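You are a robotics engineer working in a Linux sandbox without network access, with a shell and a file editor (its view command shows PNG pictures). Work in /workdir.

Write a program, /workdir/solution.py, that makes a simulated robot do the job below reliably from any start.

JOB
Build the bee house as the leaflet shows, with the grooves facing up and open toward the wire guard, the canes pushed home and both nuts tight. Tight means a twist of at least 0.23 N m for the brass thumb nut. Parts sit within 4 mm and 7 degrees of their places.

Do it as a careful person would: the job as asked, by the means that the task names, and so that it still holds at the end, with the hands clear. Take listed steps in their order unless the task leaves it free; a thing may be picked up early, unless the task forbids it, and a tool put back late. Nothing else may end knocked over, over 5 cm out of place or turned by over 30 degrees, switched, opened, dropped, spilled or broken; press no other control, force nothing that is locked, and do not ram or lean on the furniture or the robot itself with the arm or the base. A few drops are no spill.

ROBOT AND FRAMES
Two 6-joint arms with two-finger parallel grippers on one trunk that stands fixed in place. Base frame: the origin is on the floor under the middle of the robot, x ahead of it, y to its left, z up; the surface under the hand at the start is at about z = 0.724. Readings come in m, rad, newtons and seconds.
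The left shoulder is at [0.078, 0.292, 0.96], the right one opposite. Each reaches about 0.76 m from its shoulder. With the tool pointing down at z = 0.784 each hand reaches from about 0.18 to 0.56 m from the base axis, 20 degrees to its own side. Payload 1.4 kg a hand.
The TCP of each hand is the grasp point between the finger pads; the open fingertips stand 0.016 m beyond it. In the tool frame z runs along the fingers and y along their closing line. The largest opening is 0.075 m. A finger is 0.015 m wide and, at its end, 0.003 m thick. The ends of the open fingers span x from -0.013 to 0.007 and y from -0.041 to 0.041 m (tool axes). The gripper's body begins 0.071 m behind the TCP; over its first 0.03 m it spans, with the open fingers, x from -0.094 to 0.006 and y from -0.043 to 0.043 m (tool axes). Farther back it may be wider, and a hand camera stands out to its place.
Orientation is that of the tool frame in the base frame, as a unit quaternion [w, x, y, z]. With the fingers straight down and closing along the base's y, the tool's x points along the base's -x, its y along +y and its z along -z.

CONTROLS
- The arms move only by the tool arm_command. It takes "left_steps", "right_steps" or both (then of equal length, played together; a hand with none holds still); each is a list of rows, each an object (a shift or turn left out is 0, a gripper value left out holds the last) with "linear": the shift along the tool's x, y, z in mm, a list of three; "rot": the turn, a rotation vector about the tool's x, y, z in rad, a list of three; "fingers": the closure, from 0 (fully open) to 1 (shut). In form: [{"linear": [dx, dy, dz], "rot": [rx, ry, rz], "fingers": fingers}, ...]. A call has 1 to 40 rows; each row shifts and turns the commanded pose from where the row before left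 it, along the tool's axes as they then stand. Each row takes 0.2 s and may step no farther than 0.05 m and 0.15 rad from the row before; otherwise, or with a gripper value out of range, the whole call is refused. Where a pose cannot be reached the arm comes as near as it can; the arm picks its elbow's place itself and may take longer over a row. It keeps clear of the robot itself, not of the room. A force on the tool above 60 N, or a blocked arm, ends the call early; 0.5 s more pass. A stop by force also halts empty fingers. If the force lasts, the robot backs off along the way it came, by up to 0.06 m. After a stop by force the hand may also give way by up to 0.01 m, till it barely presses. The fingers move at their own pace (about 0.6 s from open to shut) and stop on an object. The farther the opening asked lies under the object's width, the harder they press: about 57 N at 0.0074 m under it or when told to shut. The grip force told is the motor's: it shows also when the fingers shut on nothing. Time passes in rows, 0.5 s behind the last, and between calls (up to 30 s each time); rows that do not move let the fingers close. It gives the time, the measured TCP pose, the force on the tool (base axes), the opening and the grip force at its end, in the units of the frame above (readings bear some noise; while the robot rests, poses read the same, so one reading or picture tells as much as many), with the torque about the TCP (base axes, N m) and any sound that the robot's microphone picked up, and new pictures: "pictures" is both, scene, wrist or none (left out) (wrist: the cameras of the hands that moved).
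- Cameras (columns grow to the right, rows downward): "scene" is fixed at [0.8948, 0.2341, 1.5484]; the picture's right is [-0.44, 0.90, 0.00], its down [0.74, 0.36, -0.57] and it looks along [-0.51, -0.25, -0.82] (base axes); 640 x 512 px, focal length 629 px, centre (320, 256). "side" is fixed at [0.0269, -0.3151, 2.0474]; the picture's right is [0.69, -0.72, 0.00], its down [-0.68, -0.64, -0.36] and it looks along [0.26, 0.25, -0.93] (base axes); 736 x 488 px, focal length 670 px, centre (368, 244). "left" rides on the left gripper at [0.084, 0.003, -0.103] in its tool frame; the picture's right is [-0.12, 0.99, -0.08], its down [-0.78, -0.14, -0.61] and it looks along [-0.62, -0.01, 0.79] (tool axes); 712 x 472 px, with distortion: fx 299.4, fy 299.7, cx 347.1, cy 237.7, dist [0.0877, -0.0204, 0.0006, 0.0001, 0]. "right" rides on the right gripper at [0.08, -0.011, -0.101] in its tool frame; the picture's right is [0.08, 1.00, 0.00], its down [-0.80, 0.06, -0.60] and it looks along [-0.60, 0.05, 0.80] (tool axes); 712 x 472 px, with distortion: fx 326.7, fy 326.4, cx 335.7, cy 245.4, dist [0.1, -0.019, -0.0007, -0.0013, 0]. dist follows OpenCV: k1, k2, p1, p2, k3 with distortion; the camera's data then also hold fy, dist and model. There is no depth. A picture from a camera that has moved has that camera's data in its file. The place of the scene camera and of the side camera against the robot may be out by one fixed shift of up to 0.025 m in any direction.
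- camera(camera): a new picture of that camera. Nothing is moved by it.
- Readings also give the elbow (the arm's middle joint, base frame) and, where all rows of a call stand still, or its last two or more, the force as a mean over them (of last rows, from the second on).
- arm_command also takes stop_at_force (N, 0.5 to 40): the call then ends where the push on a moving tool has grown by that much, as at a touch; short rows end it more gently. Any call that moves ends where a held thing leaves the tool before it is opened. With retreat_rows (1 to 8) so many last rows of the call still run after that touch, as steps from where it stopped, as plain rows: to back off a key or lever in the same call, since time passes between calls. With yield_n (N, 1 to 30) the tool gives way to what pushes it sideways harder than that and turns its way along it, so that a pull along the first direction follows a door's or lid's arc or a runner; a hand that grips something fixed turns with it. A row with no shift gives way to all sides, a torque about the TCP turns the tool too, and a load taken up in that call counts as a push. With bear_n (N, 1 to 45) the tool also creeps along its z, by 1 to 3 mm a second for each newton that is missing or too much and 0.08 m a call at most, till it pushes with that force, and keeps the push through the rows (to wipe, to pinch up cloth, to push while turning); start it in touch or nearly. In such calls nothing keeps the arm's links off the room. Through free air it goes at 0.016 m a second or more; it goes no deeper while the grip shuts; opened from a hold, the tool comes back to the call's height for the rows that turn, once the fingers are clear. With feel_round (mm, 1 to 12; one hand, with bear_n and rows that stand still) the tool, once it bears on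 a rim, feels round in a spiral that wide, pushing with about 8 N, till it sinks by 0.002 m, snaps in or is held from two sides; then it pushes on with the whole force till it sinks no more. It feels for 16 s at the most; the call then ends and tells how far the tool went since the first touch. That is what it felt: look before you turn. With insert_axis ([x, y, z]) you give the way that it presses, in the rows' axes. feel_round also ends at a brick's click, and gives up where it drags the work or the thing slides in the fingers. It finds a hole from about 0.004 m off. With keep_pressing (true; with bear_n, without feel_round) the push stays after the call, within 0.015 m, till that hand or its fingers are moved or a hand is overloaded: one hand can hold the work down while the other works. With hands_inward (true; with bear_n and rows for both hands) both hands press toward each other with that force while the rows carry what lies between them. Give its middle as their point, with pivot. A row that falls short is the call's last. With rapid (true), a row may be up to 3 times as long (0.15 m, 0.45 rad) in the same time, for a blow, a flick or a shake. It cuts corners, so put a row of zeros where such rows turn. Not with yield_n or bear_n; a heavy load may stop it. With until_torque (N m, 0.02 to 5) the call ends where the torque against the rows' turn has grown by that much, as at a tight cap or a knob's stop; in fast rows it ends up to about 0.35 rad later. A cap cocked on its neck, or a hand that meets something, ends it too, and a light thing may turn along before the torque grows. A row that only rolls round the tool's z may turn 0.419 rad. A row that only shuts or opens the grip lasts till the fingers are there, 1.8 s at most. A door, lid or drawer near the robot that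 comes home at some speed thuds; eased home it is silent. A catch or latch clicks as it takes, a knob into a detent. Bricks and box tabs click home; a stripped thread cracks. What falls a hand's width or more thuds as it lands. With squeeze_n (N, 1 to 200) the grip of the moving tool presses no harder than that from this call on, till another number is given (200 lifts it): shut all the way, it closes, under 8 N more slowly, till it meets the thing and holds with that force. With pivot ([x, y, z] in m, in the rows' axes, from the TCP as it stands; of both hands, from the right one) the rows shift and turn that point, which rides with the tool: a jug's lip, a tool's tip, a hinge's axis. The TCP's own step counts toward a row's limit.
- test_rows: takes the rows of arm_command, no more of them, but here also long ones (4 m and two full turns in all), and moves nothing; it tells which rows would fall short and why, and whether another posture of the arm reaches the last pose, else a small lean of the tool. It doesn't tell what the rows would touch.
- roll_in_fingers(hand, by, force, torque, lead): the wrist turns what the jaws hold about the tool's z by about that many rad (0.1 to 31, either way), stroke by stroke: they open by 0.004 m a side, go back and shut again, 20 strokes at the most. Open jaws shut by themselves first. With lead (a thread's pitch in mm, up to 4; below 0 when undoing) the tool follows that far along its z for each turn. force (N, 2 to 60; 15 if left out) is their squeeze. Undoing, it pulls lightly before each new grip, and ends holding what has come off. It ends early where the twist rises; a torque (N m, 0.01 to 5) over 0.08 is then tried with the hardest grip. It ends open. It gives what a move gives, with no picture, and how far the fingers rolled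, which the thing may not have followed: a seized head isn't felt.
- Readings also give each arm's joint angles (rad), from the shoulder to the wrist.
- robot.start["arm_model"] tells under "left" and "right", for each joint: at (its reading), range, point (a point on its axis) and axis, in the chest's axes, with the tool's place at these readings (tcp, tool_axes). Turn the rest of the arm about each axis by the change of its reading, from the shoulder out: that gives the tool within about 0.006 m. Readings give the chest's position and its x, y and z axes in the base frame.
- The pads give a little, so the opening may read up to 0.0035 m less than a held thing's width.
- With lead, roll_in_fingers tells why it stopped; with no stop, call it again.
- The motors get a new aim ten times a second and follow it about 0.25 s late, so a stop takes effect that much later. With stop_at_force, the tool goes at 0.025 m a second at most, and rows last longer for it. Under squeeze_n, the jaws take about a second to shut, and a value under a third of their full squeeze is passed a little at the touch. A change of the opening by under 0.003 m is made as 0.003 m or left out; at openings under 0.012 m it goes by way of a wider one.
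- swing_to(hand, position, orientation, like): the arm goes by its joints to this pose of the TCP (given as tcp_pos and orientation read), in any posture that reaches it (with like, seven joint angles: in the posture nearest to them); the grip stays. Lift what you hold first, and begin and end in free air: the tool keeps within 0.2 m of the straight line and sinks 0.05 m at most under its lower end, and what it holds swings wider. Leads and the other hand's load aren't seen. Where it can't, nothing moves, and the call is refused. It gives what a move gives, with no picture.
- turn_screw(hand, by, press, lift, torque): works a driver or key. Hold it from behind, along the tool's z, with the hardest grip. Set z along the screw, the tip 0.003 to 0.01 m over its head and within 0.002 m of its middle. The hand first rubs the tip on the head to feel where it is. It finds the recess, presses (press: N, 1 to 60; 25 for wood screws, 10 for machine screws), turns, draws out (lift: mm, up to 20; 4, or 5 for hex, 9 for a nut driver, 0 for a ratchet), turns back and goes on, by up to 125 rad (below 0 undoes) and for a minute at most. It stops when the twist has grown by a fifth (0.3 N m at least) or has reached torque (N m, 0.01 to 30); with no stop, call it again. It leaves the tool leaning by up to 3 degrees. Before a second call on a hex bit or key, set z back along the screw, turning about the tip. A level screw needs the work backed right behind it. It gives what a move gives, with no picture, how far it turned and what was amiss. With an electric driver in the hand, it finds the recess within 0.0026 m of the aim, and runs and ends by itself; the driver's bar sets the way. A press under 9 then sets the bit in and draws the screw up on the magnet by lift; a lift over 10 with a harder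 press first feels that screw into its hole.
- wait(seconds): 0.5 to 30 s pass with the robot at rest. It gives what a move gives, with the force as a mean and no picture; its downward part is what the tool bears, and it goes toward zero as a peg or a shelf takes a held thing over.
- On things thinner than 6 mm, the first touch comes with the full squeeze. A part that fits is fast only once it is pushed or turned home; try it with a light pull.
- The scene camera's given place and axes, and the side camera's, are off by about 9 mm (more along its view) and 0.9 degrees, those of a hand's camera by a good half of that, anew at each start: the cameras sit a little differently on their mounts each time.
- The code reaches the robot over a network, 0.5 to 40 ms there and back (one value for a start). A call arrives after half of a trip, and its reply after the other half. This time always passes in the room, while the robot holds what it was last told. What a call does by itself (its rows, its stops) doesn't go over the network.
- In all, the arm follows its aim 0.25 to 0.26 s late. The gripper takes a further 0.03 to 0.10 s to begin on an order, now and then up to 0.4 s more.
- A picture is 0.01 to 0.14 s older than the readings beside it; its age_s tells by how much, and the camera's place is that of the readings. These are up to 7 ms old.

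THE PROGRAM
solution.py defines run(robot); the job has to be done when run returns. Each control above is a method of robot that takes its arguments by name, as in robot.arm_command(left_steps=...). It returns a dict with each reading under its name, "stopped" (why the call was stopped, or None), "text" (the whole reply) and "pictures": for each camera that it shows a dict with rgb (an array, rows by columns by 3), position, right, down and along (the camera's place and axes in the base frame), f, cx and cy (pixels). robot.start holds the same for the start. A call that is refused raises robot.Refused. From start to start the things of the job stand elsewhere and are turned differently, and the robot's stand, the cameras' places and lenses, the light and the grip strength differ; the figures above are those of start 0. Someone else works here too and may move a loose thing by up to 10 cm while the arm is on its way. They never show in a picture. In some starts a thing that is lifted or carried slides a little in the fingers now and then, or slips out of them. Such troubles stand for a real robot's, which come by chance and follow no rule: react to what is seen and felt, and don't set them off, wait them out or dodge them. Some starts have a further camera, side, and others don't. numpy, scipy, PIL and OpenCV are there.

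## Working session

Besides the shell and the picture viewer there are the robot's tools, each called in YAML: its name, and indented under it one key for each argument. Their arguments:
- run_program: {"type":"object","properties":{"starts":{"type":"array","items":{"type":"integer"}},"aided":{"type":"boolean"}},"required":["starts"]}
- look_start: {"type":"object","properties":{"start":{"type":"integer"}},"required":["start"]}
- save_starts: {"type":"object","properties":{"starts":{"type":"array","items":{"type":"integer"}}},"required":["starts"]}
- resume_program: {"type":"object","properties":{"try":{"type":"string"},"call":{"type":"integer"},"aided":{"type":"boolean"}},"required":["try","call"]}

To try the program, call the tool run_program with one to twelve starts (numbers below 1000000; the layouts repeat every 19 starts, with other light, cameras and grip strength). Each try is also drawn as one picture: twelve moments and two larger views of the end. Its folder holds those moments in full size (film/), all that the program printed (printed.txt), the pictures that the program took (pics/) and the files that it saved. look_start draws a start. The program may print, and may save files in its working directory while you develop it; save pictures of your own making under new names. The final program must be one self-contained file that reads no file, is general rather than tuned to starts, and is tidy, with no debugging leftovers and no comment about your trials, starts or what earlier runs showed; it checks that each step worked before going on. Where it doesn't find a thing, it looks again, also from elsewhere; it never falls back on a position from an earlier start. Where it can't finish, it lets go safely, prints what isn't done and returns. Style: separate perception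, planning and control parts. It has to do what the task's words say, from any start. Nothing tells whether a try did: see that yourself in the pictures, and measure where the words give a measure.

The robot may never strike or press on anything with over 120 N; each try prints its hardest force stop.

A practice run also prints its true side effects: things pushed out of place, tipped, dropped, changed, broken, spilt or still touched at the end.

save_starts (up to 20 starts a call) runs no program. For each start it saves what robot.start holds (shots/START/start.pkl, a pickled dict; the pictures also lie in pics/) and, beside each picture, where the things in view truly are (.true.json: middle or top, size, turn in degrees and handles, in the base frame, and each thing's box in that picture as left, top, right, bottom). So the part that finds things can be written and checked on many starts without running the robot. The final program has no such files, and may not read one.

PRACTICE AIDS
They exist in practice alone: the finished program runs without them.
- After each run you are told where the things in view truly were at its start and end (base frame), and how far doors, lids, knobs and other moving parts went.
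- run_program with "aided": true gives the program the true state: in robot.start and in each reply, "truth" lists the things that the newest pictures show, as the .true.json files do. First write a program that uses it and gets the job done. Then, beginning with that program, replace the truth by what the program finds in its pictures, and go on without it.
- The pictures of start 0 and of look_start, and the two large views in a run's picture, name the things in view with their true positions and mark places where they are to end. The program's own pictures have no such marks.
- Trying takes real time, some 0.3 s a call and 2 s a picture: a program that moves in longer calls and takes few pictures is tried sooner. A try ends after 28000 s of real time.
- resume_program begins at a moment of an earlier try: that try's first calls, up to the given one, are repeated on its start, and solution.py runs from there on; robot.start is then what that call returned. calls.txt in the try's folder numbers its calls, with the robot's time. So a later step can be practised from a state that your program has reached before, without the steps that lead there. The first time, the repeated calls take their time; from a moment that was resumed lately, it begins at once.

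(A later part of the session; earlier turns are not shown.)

```bash
cd /workdir && ls src dev && wc -l src/* && cat src/10_geometry.py src/20_shapes.py
```

```text
dev:
base.py
e1.py
e2.py
e3.py
e4.py
e5.py
e6.py
e7.py
lib.py
rec.py
sub.py

src:
10_geometry.py
20_shapes.py
30_perception.py
35_calibration.py
40_room.py
50_planning.py
60_hand.py
70_job.py
  217 src/10_geometry.py
  272 src/20_shapes.py
  296 src/30_perception.py
  138 src/35_calibration.py
  179 src/40_room.py
  401 src/50_planning.py
  103 src/60_hand.py
  282 src/70_job.py
 1888 total
"""Builds the bee house of the leaflet with two arms and their wrist cameras.

Lengths are in millimetres, poses are 4 x 4 matrices in the base frame, joint
angles are in radians and all other angles in degrees.
"""
import copy
import itertools
from dataclasses import dataclass
from functools import cached_property

import cv2
import numpy as np
from scipy import ndimage
from scipy.spatial import ConvexHull
from scipy.spatial.transform import Rotation


# =============================================================================
# Geometry: poses and the kinematics of the arms
# =============================================================================

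X, Y, Z = np.eye(3)
DOWN = np.diag([-1.0, 1.0, -1.0, 1.0])


def rigid(rotation, position):
    rotation, position = np.asarray(rotation, float), np.asarray(position, float)
    result = np.zeros(np.broadcast_shapes(rotation.shape[:-2], position.shape[:-1]) + (4, 4))
    result[..., :3, :3], result[..., :3, 3], result[..., 3, 3] = rotation, position, 1.0
    return result


def shift(x=0.0, y=0.0, z=0.0):
    return rigid(np.eye(3), np.stack(np.broadcast_arrays(x, y, z), -1))


def spin(axis, radians):
    """Rotation about the x (0), y (1) or z (2) axis."""
    result = np.zeros(np.shape(radians) + (4, 4))
    i, j = (axis + 1) % 3, (axis + 2) % 3
    result[..., axis, axis] = result[..., 3, 3] = 1.0
    result[..., i, i] = result[..., j, j] = np.cos(radians)
    result[..., j, i], result[..., i, j] = np.sin(radians), -np.sin(radians)
    return result


def pose(x=0.0, y=0.0, z=0.0, yaw=0.0, tilt=0.0, lean=0.0):
    """A pose that is turned about z, leans about its x and has its nose tilted up."""
    return shift(x, y, z) @ spin(2, np.radians(yaw)) @ spin(0, np.radians(lean)) @ spin(1, -np.radians(tilt))


def coordinates(frame):
    """The six arguments of pose() that give this pose."""
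    yaw = np.arctan2(-frame[..., 0, 1], frame[..., 1, 1])
    tilt = np.arctan2(frame[..., 2, 0], frame[..., 2, 2])
    lean = np.arcsin(np.clip(frame[..., 2, 1], -1, 1))
    return np.concatenate([frame[..., :3, 3], np.degrees(np.stack([yaw, tilt, lean], -1))], -1)


def inverse(frame):
    back = np.swapaxes(frame[..., :3, :3], -1, -2)
    return rigid(back, -(back @ frame[..., :3, 3:])[..., 0])


def rotate(frame, vectors):
    return np.asarray(vectors, float) @ np.swapaxes(frame[..., :3, :3], -1, -2)


def transform(frame, points):
    points = np.asarray(points, float)
    origin = frame[..., :3, 3] if points.ndim == 1 else frame[..., None, :3, 3]
    return rotate(frame, points) + origin


def twist(step):
    """The pose given by a shift and a rotation vector."""
    return rigid(Rotation.from_rotvec(step[..., 3:]).as_matrix(), step[..., :3])


def untwist(frame):
    return np.concatenate([frame[..., :3, 3], Rotation.from_matrix(frame[..., :3, :3]).as_rotvec()], -1)


def norm(vectors):
    return np.linalg.norm(vectors, axis=-1)


def unit(vectors):
    return vectors / np.maximum(norm(vectors), 1e-9)[..., None]


def dot(a, b):
    return np.sum(a * b, axis=-1)


def wrap(degrees):
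    return (degrees + 180.0) % 360.0 - 180.0


def straight(start, end, step=10.0):
    """Poses along the straight way from one pose to another, both included."""
    move = untwist(inverse(start) @ end)
    count = int(max(norm(move[:3]), 200 * norm(move[3:])) / step) + 2
    return start @ twist(np.outer(np.linspace(0, 1, count), move))


class Placed:
    """Something with a pose; while it is attached to a parent, it moves with it."""

    def __init__(self, frame):
        self.local, self.parent = frame, None

    @property
    def pose(self):
        return self.parent.pose @ self.local if self.parent else self.local

    @pose.setter
    def pose(self, frame):
        self.local = inverse(self.parent.pose) @ frame if self.parent else frame

    def attach(self, parent):
        frame, self.parent = self.pose, parent
        self.pose = twist(untwist(frame))


class Kinematics:
    """One arm: what its joint readings mean, and where its tool truly is for them."""

    LOW = np.array([-2.583, -1.535, 0.035, -1.535, 0.035, -2.059])
    HIGH = np.array([3.019, 2.059, 3.054, 1.535, 3.106, 2.059])
    UPPER_ARM, FOREARM, WRIST, HAND = 264.0, (245.0, 60.0), 74.0, (166.3, -44.0)
    TOOL_AXES = spin(1, np.pi / 2)
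    # The errors, six of each: joint offsets, joint sag per N m, twist of the shoulder, twist of the camera.
    USUAL = np.r_[0, 0.003, -0.007, 0, 0, 0, 0, 0.0007, 0.0013, 0.013, 0.023, 0, 0, 0, 0, 0, -0.013, 0, np.zeros(6)]
    SPREAD = np.r_[0.02, 0.012, 0.012, 0.05, 0.04, 0.05, 1e-6, 0.0005, 0.0005, 0.003, 0.005, 1e-6,
                   4, 4, 4, 0.007, 0.008, 1e-6, 4, 4, 4, 0.006, 0.006, 0.006]

    def __init__(self, side):
        self.sign = 1 if side == "right" else -1
        self.base = np.array([60.0, -300.0 * self.sign, 960.0])
        self.errors = self.USUAL.copy()
        self.bracket = np.eye(4)

    def links(self, joints):
        """The frames of the six joints and of the tool."""
        q, sign = np.moveaxis(joints, -1, 0), self.sign
        steps = [shift(*self.base) @ spin(2, sign * q[0]),
                 shift(20) @ spin(1, q[1]),
                 shift(z=self.UPPER_ARM) @ spin(1, q[2] - np.pi / 2),
                 shift(self.FOREARM[0], 0, self.FOREARM[1]) @ spin(1, q[3]),
                 shift(self.WRIST) @ spin(2, sign * (np.pi / 2 - q[4])),
                 spin(0, sign * q[5]),
                 shift(self.HAND[0], 0, self.HAND[1]) @ self.TOOL_AXES]
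        return list(itertools.accumulate(steps, np.matmul))

    def nominal_tool(self, joints):
        return self.links(joints)[-1]

    def nominal_joints(self, tool):
        """Joint angles for a tool pose, with the elbow up; the arm is stretched where it is too far."""
        wrist = transform(tool, [self.HAND[1], 0, -self.HAND[0]]) - self.base
        azimuth = np.arctan2(wrist[..., 1], wrist[..., 0])
        local = spin(2, -azimuth) @ tool
        sweep = np.arcsin(np.clip(local[..., 1, 2], -1, 1))
        pitch = np.arctan2(-local[..., 2, 2], local[..., 0, 2])
        reach = norm(wrist[..., :2]) - 20 - self.WRIST * np.cos(pitch)
        height = wrist[..., 2] + self.WRIST * np.sin(pitch)
        upper, fore = self.UPPER_ARM, np.hypot(*self.FOREARM)
        bend = np.arccos(np.clip((reach ** 2 + height ** 2 - upper ** 2 - fore ** 2) / (2 * upper * fore), -1, 0.999))
        shoulder = np.arctan2(reach, height) - np.arctan2(fore * np.sin(bend), upper + fore * np.cos(bend))
        elbow = bend + np.arctan2(self.FOREARM[1], self.FOREARM[0])
        rest = spin(2, -sweep) @ spin(1, -pitch) @ local @ self.TOOL_AXES.T
        roll = np.arctan2(rest[..., 2, 1], rest[..., 1, 1])
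        return np.stack([self.sign * azimuth, shoulder, elbow, pitch - shoulder - elbow + np.pi / 2,
                         np.pi / 2 - self.sign * sweep, self.sign * roll], -1)

    def gravity(self, joints):
        """The torque of the arm's weight at each joint (N m)."""
        links = self.links(joints)
        masses = [(1, 1.47, (0, 0, 132)), (2, 0.98, (122, 0, 30)), (3, 0.47, (37, 0, 0)), (5, 1.0, (50, 0, -3))]
        axes = [(2, self.sign), (1, 1), (1, 1), (1, 1), (2, -self.sign), (0, self.sign)]
        torques = []
        for joint, (axis, sign) in enumerate(axes):
            lever = sum(mass * (transform(links[link], centre) - links[joint][..., :3, 3])
                        for link, mass, centre in masses if link >= joint)
            torques.append(sign * dot(links[joint][..., :3, axis], np.cross(lever, -0.00981 * Z)))
        return np.stack(torques, -1)

    def torques(self, joints, force):
        """The torque at each joint (N m) that makes the fingertips push with a force."""
        tips = transform(self.nominal_tool(joints + np.r_[np.zeros((1, 6)), 1e-3 * np.eye(6)]), 12 * Z)
        return (tips[1:] - tips[0]) @ force

    def joint_error(self, joints, errors):
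        return errors[..., :6] + errors[..., 6:12] * self.gravity(joints)

    def seat(self, errors):
        return shift(*self.base) @ twist(errors[..., 12:18]) @ shift(*-self.base)

    def tool(self, joints, errors=None):
        errors = self.errors if errors is None else errors
        return self.seat(errors) @ self.nominal_tool(joints + self.joint_error(joints, errors))

    def mount(self, errors=None):
        """The camera's pose in the tool frame."""
        errors = self.errors if errors is None else errors
        return rigid(np.eye(3), errors[..., 18:21]) @ self.bracket @ twist(errors[..., 18:] * [0, 0, 0, 1, 1, 1])

    def joints(self, tool):
        """The joint readings at which the tool truly has this pose."""
        true = self.nominal_joints(inverse(self.seat(self.errors)) @ tool)
        return true - self.joint_error(true - self.errors[:6], self.errors)

    def margin(self, joints):
        """The least distance of any joint from its limit or of the elbow from straight (rad)."""
        room = np.minimum(joints - self.LOW, self.HIGH - joints).min(-1)
        return np.minimum(room, 0.5 * (joints[..., 2] - 0.45))


# =============================================================================
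# Shapes: the parts of the kit and the gripper
# =============================================================================

CORNERS = np.array(list(itertools.product((0, 1), repeat=3)))
FACES = [(0, 1, 3, 2), (4, 6, 7, 5), (0, 4, 5, 1), (2, 3, 7, 6), (0, 2, 6, 4), (1, 5, 7, 3)]


def corners(low, high):
    return np.where(CORNERS, high, low).astype(float)


def face_planes(solids):
    """The outward planes of solids that are given by their eight corners."""
    faces = solids[..., FACES, :]
    normal = unit(np.cross(faces[..., 2, :] - faces[..., 0, :], faces[..., 3, :] - faces[..., 1, :]))
    middle = faces.mean(-2)
    normal *= np.sign(dot(normal, middle - solids.mean(-2, keepdims=True)))[..., None]
    return np.concatenate([normal, -dot(normal, middle)[..., None]], -1)


class Shape:
    """What a part looks like and where it is solid, in a frame under its middle with x toward its back.

    Each edge sample has a point, a tangent, the normals of the faces that meet there, the direction
    of its darker side, a radius if it is the outline of a round bar, its length and a weight.
    """

    EDGE = np.dtype([(name, float, 3) for name in ("point", "tangent", "face", "other", "dark")]
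                    + [(name, float) for name in ("radius", "length", "weight")])

    def __init__(self, name, level, symmetry=1, hue=(0, 0)):
        self.name, self.level, self.symmetry, self.hue = name, level, symmetry, hue
        self.edges = np.zeros(0, self.EDGE)
        self.boxes = np.zeros((0, 2, 3))
        self.solids = np.zeros((0, 8, 3))

    def add(self, points, **fields):
        edges = np.zeros(len(points), self.EDGE)
        edges["point"] = points
        for name, value in fields.items():
            edges[name] = value
        self.edges = np.concatenate([self.edges, edges])

    def line(self, start, end, face=0.0, other=0.0, dark=0.0, radius=0.0, weight=1.0):
        start, end = np.array(start, float), np.array(end, float)
        length = norm(end - start)
        count = int(np.ceil(length / 3.7))
        points = start + np.outer((np.arange(count) + 0.5) / count, end - start)
        self.add(points, tangent=unit(end - start), face=face, other=other, dark=dark, radius=radius,
                 length=length / count, weight=weight)

    def ring(self, centre, radius, face, hole=True, weight=1.0):
        angles = np.linspace(0, 2 * np.pi, 16, endpoint=False)
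        across = np.roll(face, 1)
        outward = np.outer(np.cos(angles), across) + np.outer(np.sin(angles), np.cross(face, across))
        self.add(centre + radius * outward, tangent=np.cross(face, outward), face=face,
                 other=0.0 if hole else outward, dark=-outward * hole, length=radius * np.pi / 8, weight=weight)

    def pit(self, x0, x1, y0, y1, z, open_front=False):
        self.line((x0, y0, z), (x1, y0, z), Z, dark=Y)
        self.line((x0, y1, z), (x1, y1, z), Z, dark=-Y)
        self.line((x1, y0, z), (x1, y1, z), Z, dark=-X)
        if not open_front:
            self.line((x0, y0, z), (x0, y1, z), Z, dark=X)

    def bulk(self, low, high, round_axes=0.0):
        middle, half = np.add(low, high) / 2, np.subtract(high, low) / 2 * (1 - 0.3 * np.asarray(round_axes))
        self.boxes = np.concatenate([self.boxes, [[low, high]]])
        self.solids = np.concatenate([self.solids, [corners(middle - half, middle + half)]])

    def box(self, low, high, foot=0.4):
        self.bulk(low, high)
        points = corners(low, high)
        for i, j in itertools.combinations(range(8), 2):
            shared = np.flatnonzero(CORNERS[i] == CORNERS[j])
            weight = foot if CORNERS[j, 2] == 0 else 1.0
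            if len(shared) == 2 and weight:
                face, other = (np.eye(3)[axis] * (2 * CORNERS[i, axis] - 1) for axis in shared)
                self.line(points[i], points[j], face, other, weight=weight)

    def bar(self, start, end, radius, weight=1.0):
        across = 1 - np.abs(unit(np.subtract(end, start)))
        self.bulk(start - radius * across, end + radius * across, across)
        for side in (-1, 1):
            self.line(start, end, radius=side * radius, weight=weight)

    @cached_property
    def bounds(self):
        return np.array([self.boxes[:, 0].min(0), self.boxes[:, 1].max(0)])

    @cached_property
    def planes(self):
        return face_planes(self.solids)

    @cached_property
    def half_turn(self):
        """The move that turns the shape round within its own outline."""
        return pose(self.bounds[:, 0].sum(), yaw=180)


DECK, DOWEL_TOP, ROD_TOP, ROD_X, ROD_Y = 26.0, 96.0, 126.0, 25.0, 34.5
SIDE_SLOT, FRONT_SLOT, BACK_SLOT = 69.0, -64.0, 58.0
SLOT_DEPTH, STACK_TOP, WALL_TOP, BORE_Y, BORE_Z, BORE_DEPTH = 14.0, 98.0, 102.0, 12.4, 12.0, 94.0


def floor_shape():
    shape = Shape("floor", DECK)
    shape.box((-78, -83, 0), (71, 83, DECK))
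    for y in (-SIDE_SLOT, 0, SIDE_SLOT):
        shape.pit(-50.3, 50.3, y - 4.3, y + 4.3, DECK)
    for x in (FRONT_SLOT, BACK_SLOT):
        shape.pit(x - 4.3, x + 4.3, -73.3, 73.3, DECK)
    for y in (-ROD_Y, ROD_Y):
        shape.bar((-ROD_X, y, DECK), (-ROD_X, y, DOWEL_TOP - 2), 2.95)
        shape.bar((ROD_X, y, DECK), (ROD_X, y, ROD_TOP - 24), 2.5)
        shape.bar((ROD_X, y, ROD_TOP - 24), (ROD_X, y, ROD_TOP), 2.9)
    return shape


def layer_shape(name, height, grooves=(), hue=(0, 0)):
    shape = Shape(name, height, hue=hue)
    shape.box((-49.9, -22.45, 0), (49.9, 22.45, height))
    for x in (-ROD_X, ROD_X):
        shape.ring((x, 0, height), 3.4, Z, weight=2.0)
    for (inner, outer, end), side in itertools.product(grooves, (-1, 1)):
        shape.pit(-49.9, end, *sorted((side * inner, side * outer)), height, open_front=True)
    if grooves:
        point = shape.edges["point"]
        gaps = [(np.abs(point[:, 1]) > inner - 1) & (np.abs(point[:, 1]) < outer + 1) for inner, outer, _ in grooves]
        shape.edges = shape.edges[~(np.any(gaps, 0) & (point[:, 0] < -49.8) & (point[:, 2] == height))]
    return shape


def block_ends_shape():
    """The places on both ends of a block where its bores may be."""
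    shape = Shape("block ends", 0.0)
    for end, y in itertools.product((-1, 1), (-BORE_Y, BORE_Y)):
        shape.ring((51 * end, y, BORE_Z), 6.3, end * X)
    return shape


def wall_shape(name, half_length, wired=False):
    shape = Shape(name, 90.0, symmetry=2)
    shape.box((-half_length, -3.85, 0.2), (half_length, 3.85, 89.8), foot=1.0)
    if wired:
        for side in (-1, 1):
            shape.line((-63, 4 * side, 81), (63, 4 * side, 81), side * Y)
            for x in (-64, 64):
                shape.line((x, 4 * side, 20), (x, 4 * side, 80), side * Y)
    return shape


def cane_shape():
    shape = Shape("cane", 0.0, symmetry=2, hue=(-1.0, 0.9))
    shape.bar((-49, 0, 0), (49, 0, 0), 6.0)
    for end in (-1, 1):
        shape.ring((end * 49.5, 0, 0), 5.9, end * X, hole=False, weight=0.7)
        shape.ring((end * 50, 0, 0), 4.0, end * X)
    return shape


def roof_shape():
    shape = Shape("roof", 12.0, hue=(0.8, -0.3))
    shape.box((-81.9, -82, 0), (70.1, 82, 12))
    shape.box((-81.4, -8.6, 12), (69.4, 8.6, 26.2))
    for y in (-ROD_Y, ROD_Y):
        shape.ring((ROD_X, y, 12), 3.4, Z, weight=4.0)
    return shape


def nut_shape():
    shape = Shape("nut", 26.2, symmetry=0, hue=(0, 0.5))
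    shape.bar((0, 0, 0), (0, 0, 15.8), 8.0)
    shape.bar((0, 0, 15.8), (0, 0, 26.2), 11.8)
    shape.ring((0, 0, 26.2), 11.7, Z, hole=False)
    shape.ring((0, 0, 26.2), 2.95, Z, weight=2.0)
    shape.ring((0, 0, 15.8), 11.8, -Z, hole=False, weight=0.6)
    shape.ring((0, 0, 0), 8.0, -Z, hole=False, weight=0.4)
    return shape


def plate_shape(name, half_length, half_width, height):
    shape = Shape(name, height, symmetry=2)
    shape.box((-half_length, -half_width, 0), (half_length, half_width, height))
    return shape


RACK_SLOTS, RACK_BOTTOM, CANE_HEIGHT = (-56.0, -28.0, 0.0, 28.0, 56.0), 5.7, 12.0


def loaded_rack_shape():
    shape = plate_shape("loaded wall rack", 82, 68, 20)
    shape.level = RACK_BOTTOM + 90
    for y, half_length in zip(RACK_SLOTS, (49.5, 72.7, 49.5, 72.7, 49.5)):
        shape.box((-half_length, y - 3.85, 20), (half_length, y + 3.85, shape.level))
    return shape


def stand_shape():
    """A leaflet stand from behind, with its frame in the left end of its foot."""
    shape = Shape("leaflet stand", 3.0)
    shape.line((-95, 84, 3), (-95, -80, 3), Z, dark=-X)
    shape.line((-95, 84, 3), (85, 84, 3), Z, dark=Y)
    shape.line((-80, 1, 3), (60, 1, 3), Z, weight=0.5)
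    shape.bulk((-95, -337, 0), (95, 84, 3))
    board = corners((91, -337, 0), (97, 84, 310)) - 180 * np.outer(CORNERS[:, 2], X)
    gussets = corners((-85, -255, 0), (93, 3, 215)) + np.outer(CORNERS[:, 2] * (52 - 175 * CORNERS[:, 0]), X)
    shape.solids = np.concatenate([shape.solids, [board, gussets]])
    return shape


FLOOR, ROOF, CANE, NUT, STAND = floor_shape(), roof_shape(), cane_shape(), nut_shape(), stand_shape()
PALE_TRAY = layer_shape("pale tray", 16.0, [(8.15, 16.9, 40.1)])
DARK_TRAY = layer_shape("dark tray", 16.0, [(6.15, 10.85, 40.6), (14.15, 18.85, 40.6)])
BLOCK, BLOCK_ENDS = layer_shape("cane block", 24.0, hue=(-1.0, 0)), block_ends_shape()
SHORT_WALL, LONG_WALL = wall_shape("short wall", 49.6), wall_shape("long wall", 72.7)
GUARD = wall_shape("wire guard", 72.7, wired=True)
WALLS = SHORT_WALL, LONG_WALL, GUARD
WALL_RACK, LOADED_RACK = plate_shape("wall rack", 82, 68, 20), loaded_rack_shape()
CANE_RACK = plate_shape("cane rack", 30, 70, 1)


def gripper_solids(width):
    """The fingers and the body of the gripper in the tool frame."""
    sections = [(16, -8, 5.5, 3.5), (-13, -31, 7, 8.5), (-43, -66, 7, 21.5), (-57, -93, 7, 26.5), (-72, -94, 7, 26.5)]
    rims = np.array([[(x, thickness * side, z) for x in (far, near) for side in (0, 1)]
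                     for z, far, near, thickness in sections])
    finger = np.stack([rims[1:], rims[:-1]], 2).reshape(-1, 8, 3) + width / 2 * Y
    return np.concatenate([finger, finger * [1, -1, 1], [corners((-94, -44, -100), (7, 44, -70))]])


NO_SOLIDS = np.zeros((0, 8, 3))
WRIST_SOLIDS = np.array([corners((6, -30, -150), (102, 30, -97)), corners((-76, -30, -200), (6, 30, -100))])
LINK_SOLIDS = {2: corners((0, -32, -5), (245, 32, 92)), 3: corners((-35, -46, -35), (105, 46, 50))}
CHEST_SOLID = corners((-100, -425, 797), (160, 425, 855))


class Part(Placed):
    """A thing in the room, with its pose as last seen."""

    def __init__(self, shape, frame):
        super().__init__(frame)
        self.shape = shape
        self.direction_proof = 0.0

    @property
    def solids(self):
        return transform(self.pose, self.shape.solids)

    @property
    def planes(self):
        return self.shape.planes @ inverse(self.pose)

    @property
    def middle(self):
        return transform(self.pose, self.shape.bounds.mean(0))

    def covers(self, points, margin=0.0):
        """Which points lie within the part's outline, seen along its z."""
        local, (low, high) = transform(inverse(self.pose), points)[..., :2], self.shape.bounds[:, :2]
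        return ((local > low - margin) & (local < high + margin)).all(-1)

    def overlaps(self, others):
        spots = transform(self.pose, np.outer([-0.6, 0, 0.6], X * self.shape.bounds[1, 0]))
        return any(other.covers(spots, 5).any() for other in others)


def solids_of(things, *left_out):
    return np.concatenate([NO_SOLIDS] + [thing.solids for thing in things if thing not in left_out])
```

```bash
cd /workdir && cat src/60_hand.py src/70_job.py
```

```text
# =============================================================================
# Control: the hands
# =============================================================================

class Hand:
    """One arm with its gripper: turns paths of the true tool pose into rows, and keeps the readings."""

    FRICTION = np.array([0.003, 0.007, 0.002, 0.0005, 0.0035, 0.002])
    STIFFNESS = np.array([80.0, 80, 80, 10, 10, 10])

    def __init__(self, robot, side):
        self.robot, self.side = robot, side
        self.arm = Kinematics(side)
        self.held, self.drift = None, np.eye(4)
        self.lead, self.droop = np.zeros(6), np.zeros(6)
        self.read(robot.start)
        self.aim = self.reading
        self.arm.bracket = inverse(self.reading) @ camera_pose(robot.start["pictures"][side])
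        self.view = View(robot.start["pictures"][side], self.arm, self.joints, self.width)

    def read(self, reply):
        side = self.side
        turn = Rotation.from_quat(reply[side + "_orientation"], scalar_first=True)
        self.reading = rigid(turn.as_matrix(), 1000 * np.array(reply[side + "_tcp_pos"]))
        self.joints = self.arm.nominal_joints(self.reading)
        self.width = 1000 * reply[side + "_width"]
        self.force = np.array(reply[side + "_force"])
        self.picture = (reply.get("pictures") or {}).get(side)
        self.stopped = reply.get("stopped")
        if self.stopped:
            self.aim = self.reading

    @property
    def pose(self):
        return self.drift @ self.arm.tool(self.joints)

    @property
    def load(self):
        return placed(self.held.local, self.held.shape.solids) if self.held else NO_SOLIDS

    @property
    def solids(self):
        return arm_solids(self.arm, self.joints, self.pose, self.width)

    def joints_for(self, tools):
        return self.arm.joints(inverse(self.drift) @ tools)

    def paced(self, joints, speed):
        """A path of joint angles cut into the steps of single rows, with a gentle start and end."""
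        tools = self.arm.nominal_tool(joints)
        steps = untwist(inverse(tools[:-1]) @ tools[1:])
        distance = np.r_[0, np.cumsum(np.maximum(norm(steps[:, :3]), 330 * norm(steps[:, 3:])) + 1e-6)]
        clock = np.linspace(0, 1, int(7.5 * distance[-1] / speed) + 3)
        eased = distance[-1] * clock ** 2 * (3 - 2 * clock)
        return np.column_stack([np.interp(eased, distance, angles) for angles in joints.T])

    def rows(self, path):
        """Rows along a path of joint angles, leading each joint by what its friction holds back."""
        rows = []
        for before, after in itertools.pairwise(path):
            self.lead = np.clip(self.lead + 4 * (after - before), -self.FRICTION, self.FRICTION)
            target = self.arm.nominal_tool(after + self.lead + self.droop)
            step = untwist(inverse(self.aim) @ target)
            count = int(max(norm(step[:3]) / 49, norm(step[3:]) / 0.148)) + 1
            for aim in self.aim @ twist(np.outer(np.arange(1, count + 1) / count, step)):
                step = untwist(inverse(self.aim) @ aim)
                rows.append({"linear": step[:3].tolist(), "rot": step[3:].tolist()})
                self.aim = twist(untwist(aim))
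        return rows

    def command(self, rows, picture=False, **options):
        for start in range(0, len(rows), 40):
            last = start + 40 >= len(rows)
            self.read(self.robot.arm_command(**{self.side + "_steps": rows[start:start + 40]},
                                             pictures="wrist" if picture and last else "none", **options))
            if self.stopped:
                raise Setback(f"the {self.side} hand was {self.stopped}")

    def play(self, joints, speed=None, width=None, **options):
        """Moves along a path of joint angles; without a speed, each of its steps takes one row."""
        rows = self.rows(self.paced(joints, speed) if speed else joints) + [{"linear": [0, 0, 0]}]
        if width is not None:
            rows[0]["fingers"] = 1 - width / OPEN
        self.command(rows, **options)
        if np.abs(joints[-1] - self.joints).max() < 0.013:
            self.droop += 0.15 * (joints[-1] - self.joints)

    def glide(self, *tools, speed=80, start=None, **options):
        """Moves the tool along straight lines through these poses."""
        start = self.pose if start is None else start
        way = np.concatenate([straight(*pair) for pair in itertools.pairwise([start, *tools])])
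        self.play(self.joints_for(way), speed, **options)

    def press(self, force, *tools):
        """Makes the fingertips, which touch something, push with a force, also on their way through these poses."""
        way = [self.joints, *(joints for pair in itertools.pairwise([self.pose, *tools])
                              for joints in self.joints_for(straight(*pair)))]
        self.play(np.array(way[:1] + [joints + self.arm.torques(joints, force) / self.STIFFNESS for joints in way]), 60)

    def set_width(self, width, **options):
        self.command([{"fingers": float(np.clip(1 - width / OPEN, 0, 1))}], **options)


# =============================================================================
# Control: the job
# =============================================================================

SURVEY = {
    "left": [(290, 130, 930, 0, -15), (400, 150, 930, -10, 5), (290, 330, 930, 0, -20), (300, 250, 930, 55, 5),
             (440, 340, 930, 0, 0), (400, 330, 920, -60, 15), (300, 360, 930, -10, 20), (500, 300, 930, 0, 15)],
    "right": [(250, -240, 950, -50, 10), (250, -245, 930, 0, -12), (380, -170, 930, -10, 0), (330, -170, 920, 60, 10),
              (290, -70, 930, 0, -15), (400, -70, 930, 10, 10), (350, -100, 920, -45, 20), (300, -170, 930, 0, 20)],
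}


def survey(robot, hands):
    """Views of the whole table from both hands."""
    views = [hand.view for hand in hands]
    for places in zip(*(SURVEY[hand.side] for hand in hands)):
        rows = [hand.rows(hand.paced(hand.joints_for(straight(hand.pose, pose(*place) @ DOWN)), 230))
                for hand, place in zip(hands, places)]
        count = max(map(len, rows)) + 1
        reply = robot.arm_command(pictures="wrist", **{
            hand.side + "_steps": some + [{"linear": [0, 0, 0]}] * (count - len(some)) for hand, some in zip(hands, rows)})
        for hand in hands:
            hand.read(reply)
            views.append(View(hand.picture, hand.arm, hand.joints, hand.width))
    return views


class Builder:
    """Carries out the steps with both hands, looking before and after each."""

    def __init__(self, robot):
        self.robot = robot
        self.hands = [Hand(robot, side) for side in ("left", "right")]
        self.room = Room(survey(robot, self.hands))
        self.planner = Planner(self.room, self.hands)
        self.floor, = self.room.all(FLOOR)

    def look(self, hands, doubts):
        """Corrects the hands, their loads and the parts in view by a picture from each hand."""
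        for hand in hands:
            picture = hand.picture or self.robot.camera(camera=hand.side)["pictures"][hand.side]
            hand.view = View(picture, hand.arm, hand.joints, hand.width, self.planner.other(hand).solids)
            hand.drift, hand.picture = np.eye(4), None
            if hand.held:
                hand.held.attach(hand.view)
        fit = self.room.observe([hand.view for hand in hands], doubts)
        for hand in hands:
            hand.drift = twist(untwist(hand.view.pose @ inverse(hand.arm.tool(hand.joints) @ hand.arm.mount())))
            if hand.held:
                hand.held.attach(hand)
        trace_look(self, hands, doubts, fit)
        return fit

    def travel(self, hand, tool, width=None, picture=False):
        """Takes a hand to a pose by a free way; the other hand makes room if it has to."""
        other = self.planner.other(hand)
        way = self.planner.route(hand, tool, width or hand.width)
        near = gaps(arm_solids(hand.arm, hand.arm.joints(tool), tool, OPEN, hand.load)[None], other.solids, 30.0)[0] < 30
        if (way is None or near) and tool is not self.planner.homes[hand]:
            self.park(other)
            way = self.planner.route(hand, tool, width or hand.width)
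        if way is None:
            raise Setback(f"no free way for the {hand.side} hand")
        hand.drift = np.eye(4)
        hand.play(way, 220, width, picture=picture)

    def park(self, hand):
        if norm((hand.pose - self.planner.homes[hand])[:3, 3]) > 20:
            self.travel(hand, self.planner.homes[hand])

    def watch(self, hand, point, parts):
        """Brings a hand's camera to where it sees these parts; tells whether there is such a place."""
        for tool in self.planner.viewpoints(hand, point, parts)[:3]:
            if norm((tool - hand.pose)[:3, 3]) < 30 and np.trace(tool[:3, :3].T @ hand.pose[:3, :3]) > 2.95:
                return True
            if self.planner.route(hand, tool, hand.width) is not None:
                self.travel(hand, tool, None if hand.held else OPEN, picture=True)
                return True
        return False

    def confirm(self, hand, part):
        """Looks at a resting part; if it is not where it was, it is searched for nearby."""
        doubt = (1, 0.5, 0, 3, 0, 0.5) if part.parent else (15, 2, 0, 0, 0, 1) if part.shape is CANE else NUDGED
        if self.look([hand], {part: doubt}).quality(part) > 0.5:
            return
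        whole = part.parent or part
        family = [other for other in self.room.parts if whole in (other, other.parent)]
        self.room.parts = [other for other in self.room.parts if other not in family]
        views = [hand.view]
        for tool in [None] + self.planner.viewpoints(hand, whole.middle, [whole])[:9:3]:
            if tool is not None:
                self.travel(hand, shift(z=50) @ tool, OPEN, picture=True)
                self.look([hand], {})
                views.append(hand.view)
            for found in self.room.detect(whole.shape, views, 1, whole.middle[:2] - 130, whole.middle[:2] + 130):
                whole.pose, whole.direction_proof = found.pose, 0.0
                self.room.parts[-1:] = family
                raise Setback(f"the {whole.shape.name} has been moved")
        raise Setback(f"the {whole.shape.name} is gone")

    def grip(self, hand, part, grasp):
        """Looks at a part from just above and shuts the fingers on it."""
        grasps, before = GRASPS[part.shape], part.pose
        self.travel(hand, shift(z=42) @ part.pose @ grasp, grasps.opening, picture=True)
        self.confirm(hand, part)
        if dot(before[:3, 0], part.pose[:3, 0]) < 0:
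            raise Setback(f"the {part.shape.name} lies the other way round")
        tool = part.pose @ grasp
        hand.glide(shift(z=30) @ tool, tool)
        trace("   at grip", (inverse(tool) @ hand.pose)[:3, 3])
        hand.set_width(0)
        trace("   width", hand.width)
        if abs(hand.width - grasps.width + 1) > 3.5:
            raise Setback(f"the grasp of the {part.shape.name} failed")

    def pick(self, hand, part, grasp):
        self.grip(hand, part, grasp)
        hand.held = part
        part.attach(hand)
        before = part.local = shift(y=-part.local[1, 3]) @ part.local
        hand.glide(shift(z=100 if part.shape in WALLS else 35) @ hand.pose, speed=120)

    def let_go(self, hand, parent, width, *way):
        hand.set_width(width)
        hand.held.attach(parent)
        hand.held = None
        hand.glide(*way, speed=140, picture=True)

    def put_down(self, hand, spot):
        part = hand.held
        self.travel(hand, shift(z=35) @ spot @ inverse(part.local), picture=True)
        self.look([hand], {})
        tool = spot @ inverse(part.local)
        hand.glide(shift(z=25) @ tool, shift(z=-1.5) @ tool)
        self.let_go(hand, None, GRASPS[part.shape].opening, shift(z=42) @ tool)
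        part.pose = spot
        self.confirm(hand, part)

    def slide(self, hand, part, touch, move):
        """Slides a flat part over the table with the fingertips."""
        self.travel(hand, shift(z=30) @ part.pose @ touch, 0, picture=True)
        self.confirm(hand, part)
        hand.glide(part.pose @ touch)
        hand.press(-6 * Z, move @ part.pose @ touch)
        part.pose = shift(*transform(hand.pose - part.pose @ touch, 16 * Z)[:2]) @ part.pose
        trace("   slid", hand.force, coordinates(part.pose))
        hand.glide(shift(z=40) @ hand.pose)
        hand.set_width(OPEN, picture=True)
        self.look([hand], {part: (8, 8, 0, 0, 0, 10)})
        trace("   slid", coordinates(part.pose))

    def offset(self, part, goal):
        """How far a part is out of its seat along the way, and its miss across it (floor's axes)."""
        miss = (inverse(self.floor.pose) @ part.pose - goal.seat)[:3, 3]
        return miss @ goal.way_out, miss - (miss @ goal.way_out) * goal.way_out

    def tool_at(self, hand, goal, distance):
        return self.floor.pose @ goal.at(distance) @ inverse(hand.held.local)

    def pass_gate(self, hand, goal, gate, eyes):
        """Takes the held part through a gate; while it is held up, it is drawn back, looked at and tried again."""
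        part = hand.held
        hidden = part.shape in (CANE, *WALLS)
        for attempt in range(8):
            if attempt == 3:
                self.add_witness(eyes, part)
            way = entry(goal, gate, unit(-part.local[0, :3] * [1, 1, 0]), attempt)
            if attempt or part.shape in (ROOF, *WALLS):
                hand.glide(self.floor.pose @ shift(*7 * goal.way_out) @ way[0] @ inverse(part.local), picture=True)
                self.look(eyes, {self.floor: NUDGED})
                trace("   before", coordinates(inverse(self.floor.pose @ shift(*7 * goal.way_out) @ way[0]) @ part.pose))
            tools = self.floor.pose @ way @ inverse(part.local)
            hand.glide(shift(*rotate(self.floor.pose, 4 * goal.way_out)) @ tools[0], tools[0])
            hand.play(hand.joints_for(tools), picture=hidden)
            if hidden:
                self.look(eyes, {self.floor: NUDGED})
            points = np.outer([-1, 1], X * (part.shape.bounds[1, 0] if hidden else ROD_X * (part.shape is not NUT)))
            lag = (transform(inverse(self.floor.pose) @ part.pose, points) - transform(way[-1], points)) @ goal.way_out
            trace("   fed", attempt, lag, self.offset(part, goal)[1], hand.force)
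            if lag.max() < (6 if part.shape is CANE else 3.5):
                return
            hand.glide(shift(*rotate(self.floor.pose, 8 * goal.way_out)) @ hand.pose)
        raise Setback(f"the {part.shape.name} does not go in")

    def add_witness(self, eyes, part):
        """Lets the other hand look on too, if it can."""
        other = self.planner.other(eyes[0])
        if other not in eyes and self.watch(other, (part.middle + self.floor.middle) / 2, [part, self.floor]):
            eyes.append(other)

    def push_home(self, part, goal):
        """Pushes a part into its seat with the shut fingers; tells how far from it they were held up."""
        hand, tool = self.planner.push(part, goal)

        def tool_at(distance):
            return self.floor.pose @ goal.at(distance) @ tool

        self.travel(hand, tool_at(self.offset(part, goal)[0] + 16), 0, picture=True)
        self.look([hand], {self.floor: NUDGED})
        hand.glide(tool_at(-10), speed=45, picture=True)
        part.local = goal.seat
        self.look([hand], {self.floor: NUDGED})
        lag = transform(hand.pose, 16 * Z) - transform(tool_at(0), 16 * Z)
        hand.glide(tool_at(22))
        trace("   pushed", rotate(inverse(self.floor.pose), lag))
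        return lag @ rotate(self.floor.pose, goal.way_out)

    def fit(self, hand, goal):
        """Brings the held part into its seat and lets go of it."""
        part = hand.held
        risk = self.planner.fitting(hand, part, goal, inverse(part.local)[None])
        part.local = part.local @ inverse(alike_turns(part.shape)[risk.argmin()])
        self.travel(hand, self.tool_at(hand, goal, goal.clear), picture=True)
        eyes = [hand]
        if part.shape is ROOF:
            self.add_witness(eyes, part)
        self.look(eyes, {self.floor: NUDGED})
        trace("   hover", coordinates(inverse(self.floor.pose @ goal.at(goal.clear)) @ part.pose), "grasp", coordinates(inverse(part.local) @ DOWN))
        for gate in goal.gates:
            self.pass_gate(hand, goal, gate, eyes)
        distance = self.planner.release_distance(hand, goal) + (4 if part.shape is CANE else -0.5)
        hand.glide(self.tool_at(hand, goal, distance))
        trace("   release", distance, *self.offset(part, goal), hand.force)
        away = shift(z=ROD_TOP + 35 - transform(inverse(self.floor.pose), hand.pose[:3, 3])[2]) @ hand.pose
        self.let_go(hand, self.floor, GRASPS[part.shape].width + 7, away)
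        part.local = goal.at(distance * (part.shape is CANE))
        fit = self.look(eyes, {part: np.r_[1 + 5 * np.abs(goal.way_out), 1, 3, 1]})
        trace("   placed", fit.quality(part), coordinates(inverse(goal.seat) @ part.local))
        if self.offset(part, goal)[0] > 2:
            self.push_home(part, goal)

    def bring_floor_near(self):
        """Slides the house to where both hands can reach all of it."""
        for _ in range(6):
            miss = coordinates(self.floor.pose)[[0, 1, 3]] - self.planner.WORK_PLACE
            if norm(miss @ np.linalg.inv(self.planner.WORK_SPREAD)) < 1.4:
                return
            frames = self.planner.floor_path()
            if norm((frames[-1] - frames[0])[:3, 3]) < 15 and dot(frames[-1, :, 0], frames[0, :, 0]) > 0.99:
                return
            hand, grasp, count = self.planner.stroke(frames)
            trace("stroke", hand.side, coordinates(grasp @ DOWN), count)
            self.park(self.planner.other(hand))
            self.grip(hand, self.floor, grasp)
            self.floor.attach(hand)
            try:
                hand.glide(*frames[1:count] @ inverse(self.floor.local), speed=70)
                trace("   dragged", hand.force, coordinates(self.floor.pose))
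                hand.set_width(GRASPS[FLOOR].opening)
            finally:
                x, y, _, yaw = coordinates(self.floor.pose)[:4]
                self.floor.local, self.floor.parent = pose(x, y, frames[0, 2, 3], yaw), None
            hand.glide(shift(z=75) @ hand.pose, picture=True)
            self.look([hand], {self.floor: (8, 8, 0, 0, 0, 5)})
            trace("   floor", coordinates(self.floor.pose))

    def advance(self, goals):
        """Makes one move toward these goals; a goal that is reached is taken off the list."""
        cost, goal, part, hand, grasp = self.planner.choose(goals)
        trace("PLAN", part.shape.name, hand.side, cost, coordinates(part.pose)[[0, 1, 3]], coordinates(grasp @ DOWN)[[0, 3, 4]])
        risk = self.planner.taking(hand, part, part.pose, grasp[None])[0] if cost < np.inf else cost
        if risk > 7 and part.shape in (PALE_TRAY, DARK_TRAY, BLOCK, ROOF):
            effort, slider, touch, move = self.planner.slide(part)
            if effort < risk:
                trace("slide", risk, effort, slider.side, move[:2, 3], coordinates(part.pose @ touch @ DOWN))
                self.slide(slider, part, touch, move)
                return
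        if cost == np.inf:
            raise Setback(f"the {part.shape.name} is out of reach")
        if part.shape is BLOCK and part.direction_proof < 6:
            self.watch(hand, part.middle, [Part(BLOCK_ENDS, part.pose)])
            self.confirm(hand, part)
            return
        self.pick(hand, part, grasp)
        spot = self.planner.stopover(hand, goal)
        if spot is None:
            self.fit(hand, goal)
            goals.remove(goal)
        else:
            self.put_down(hand, spot)
```

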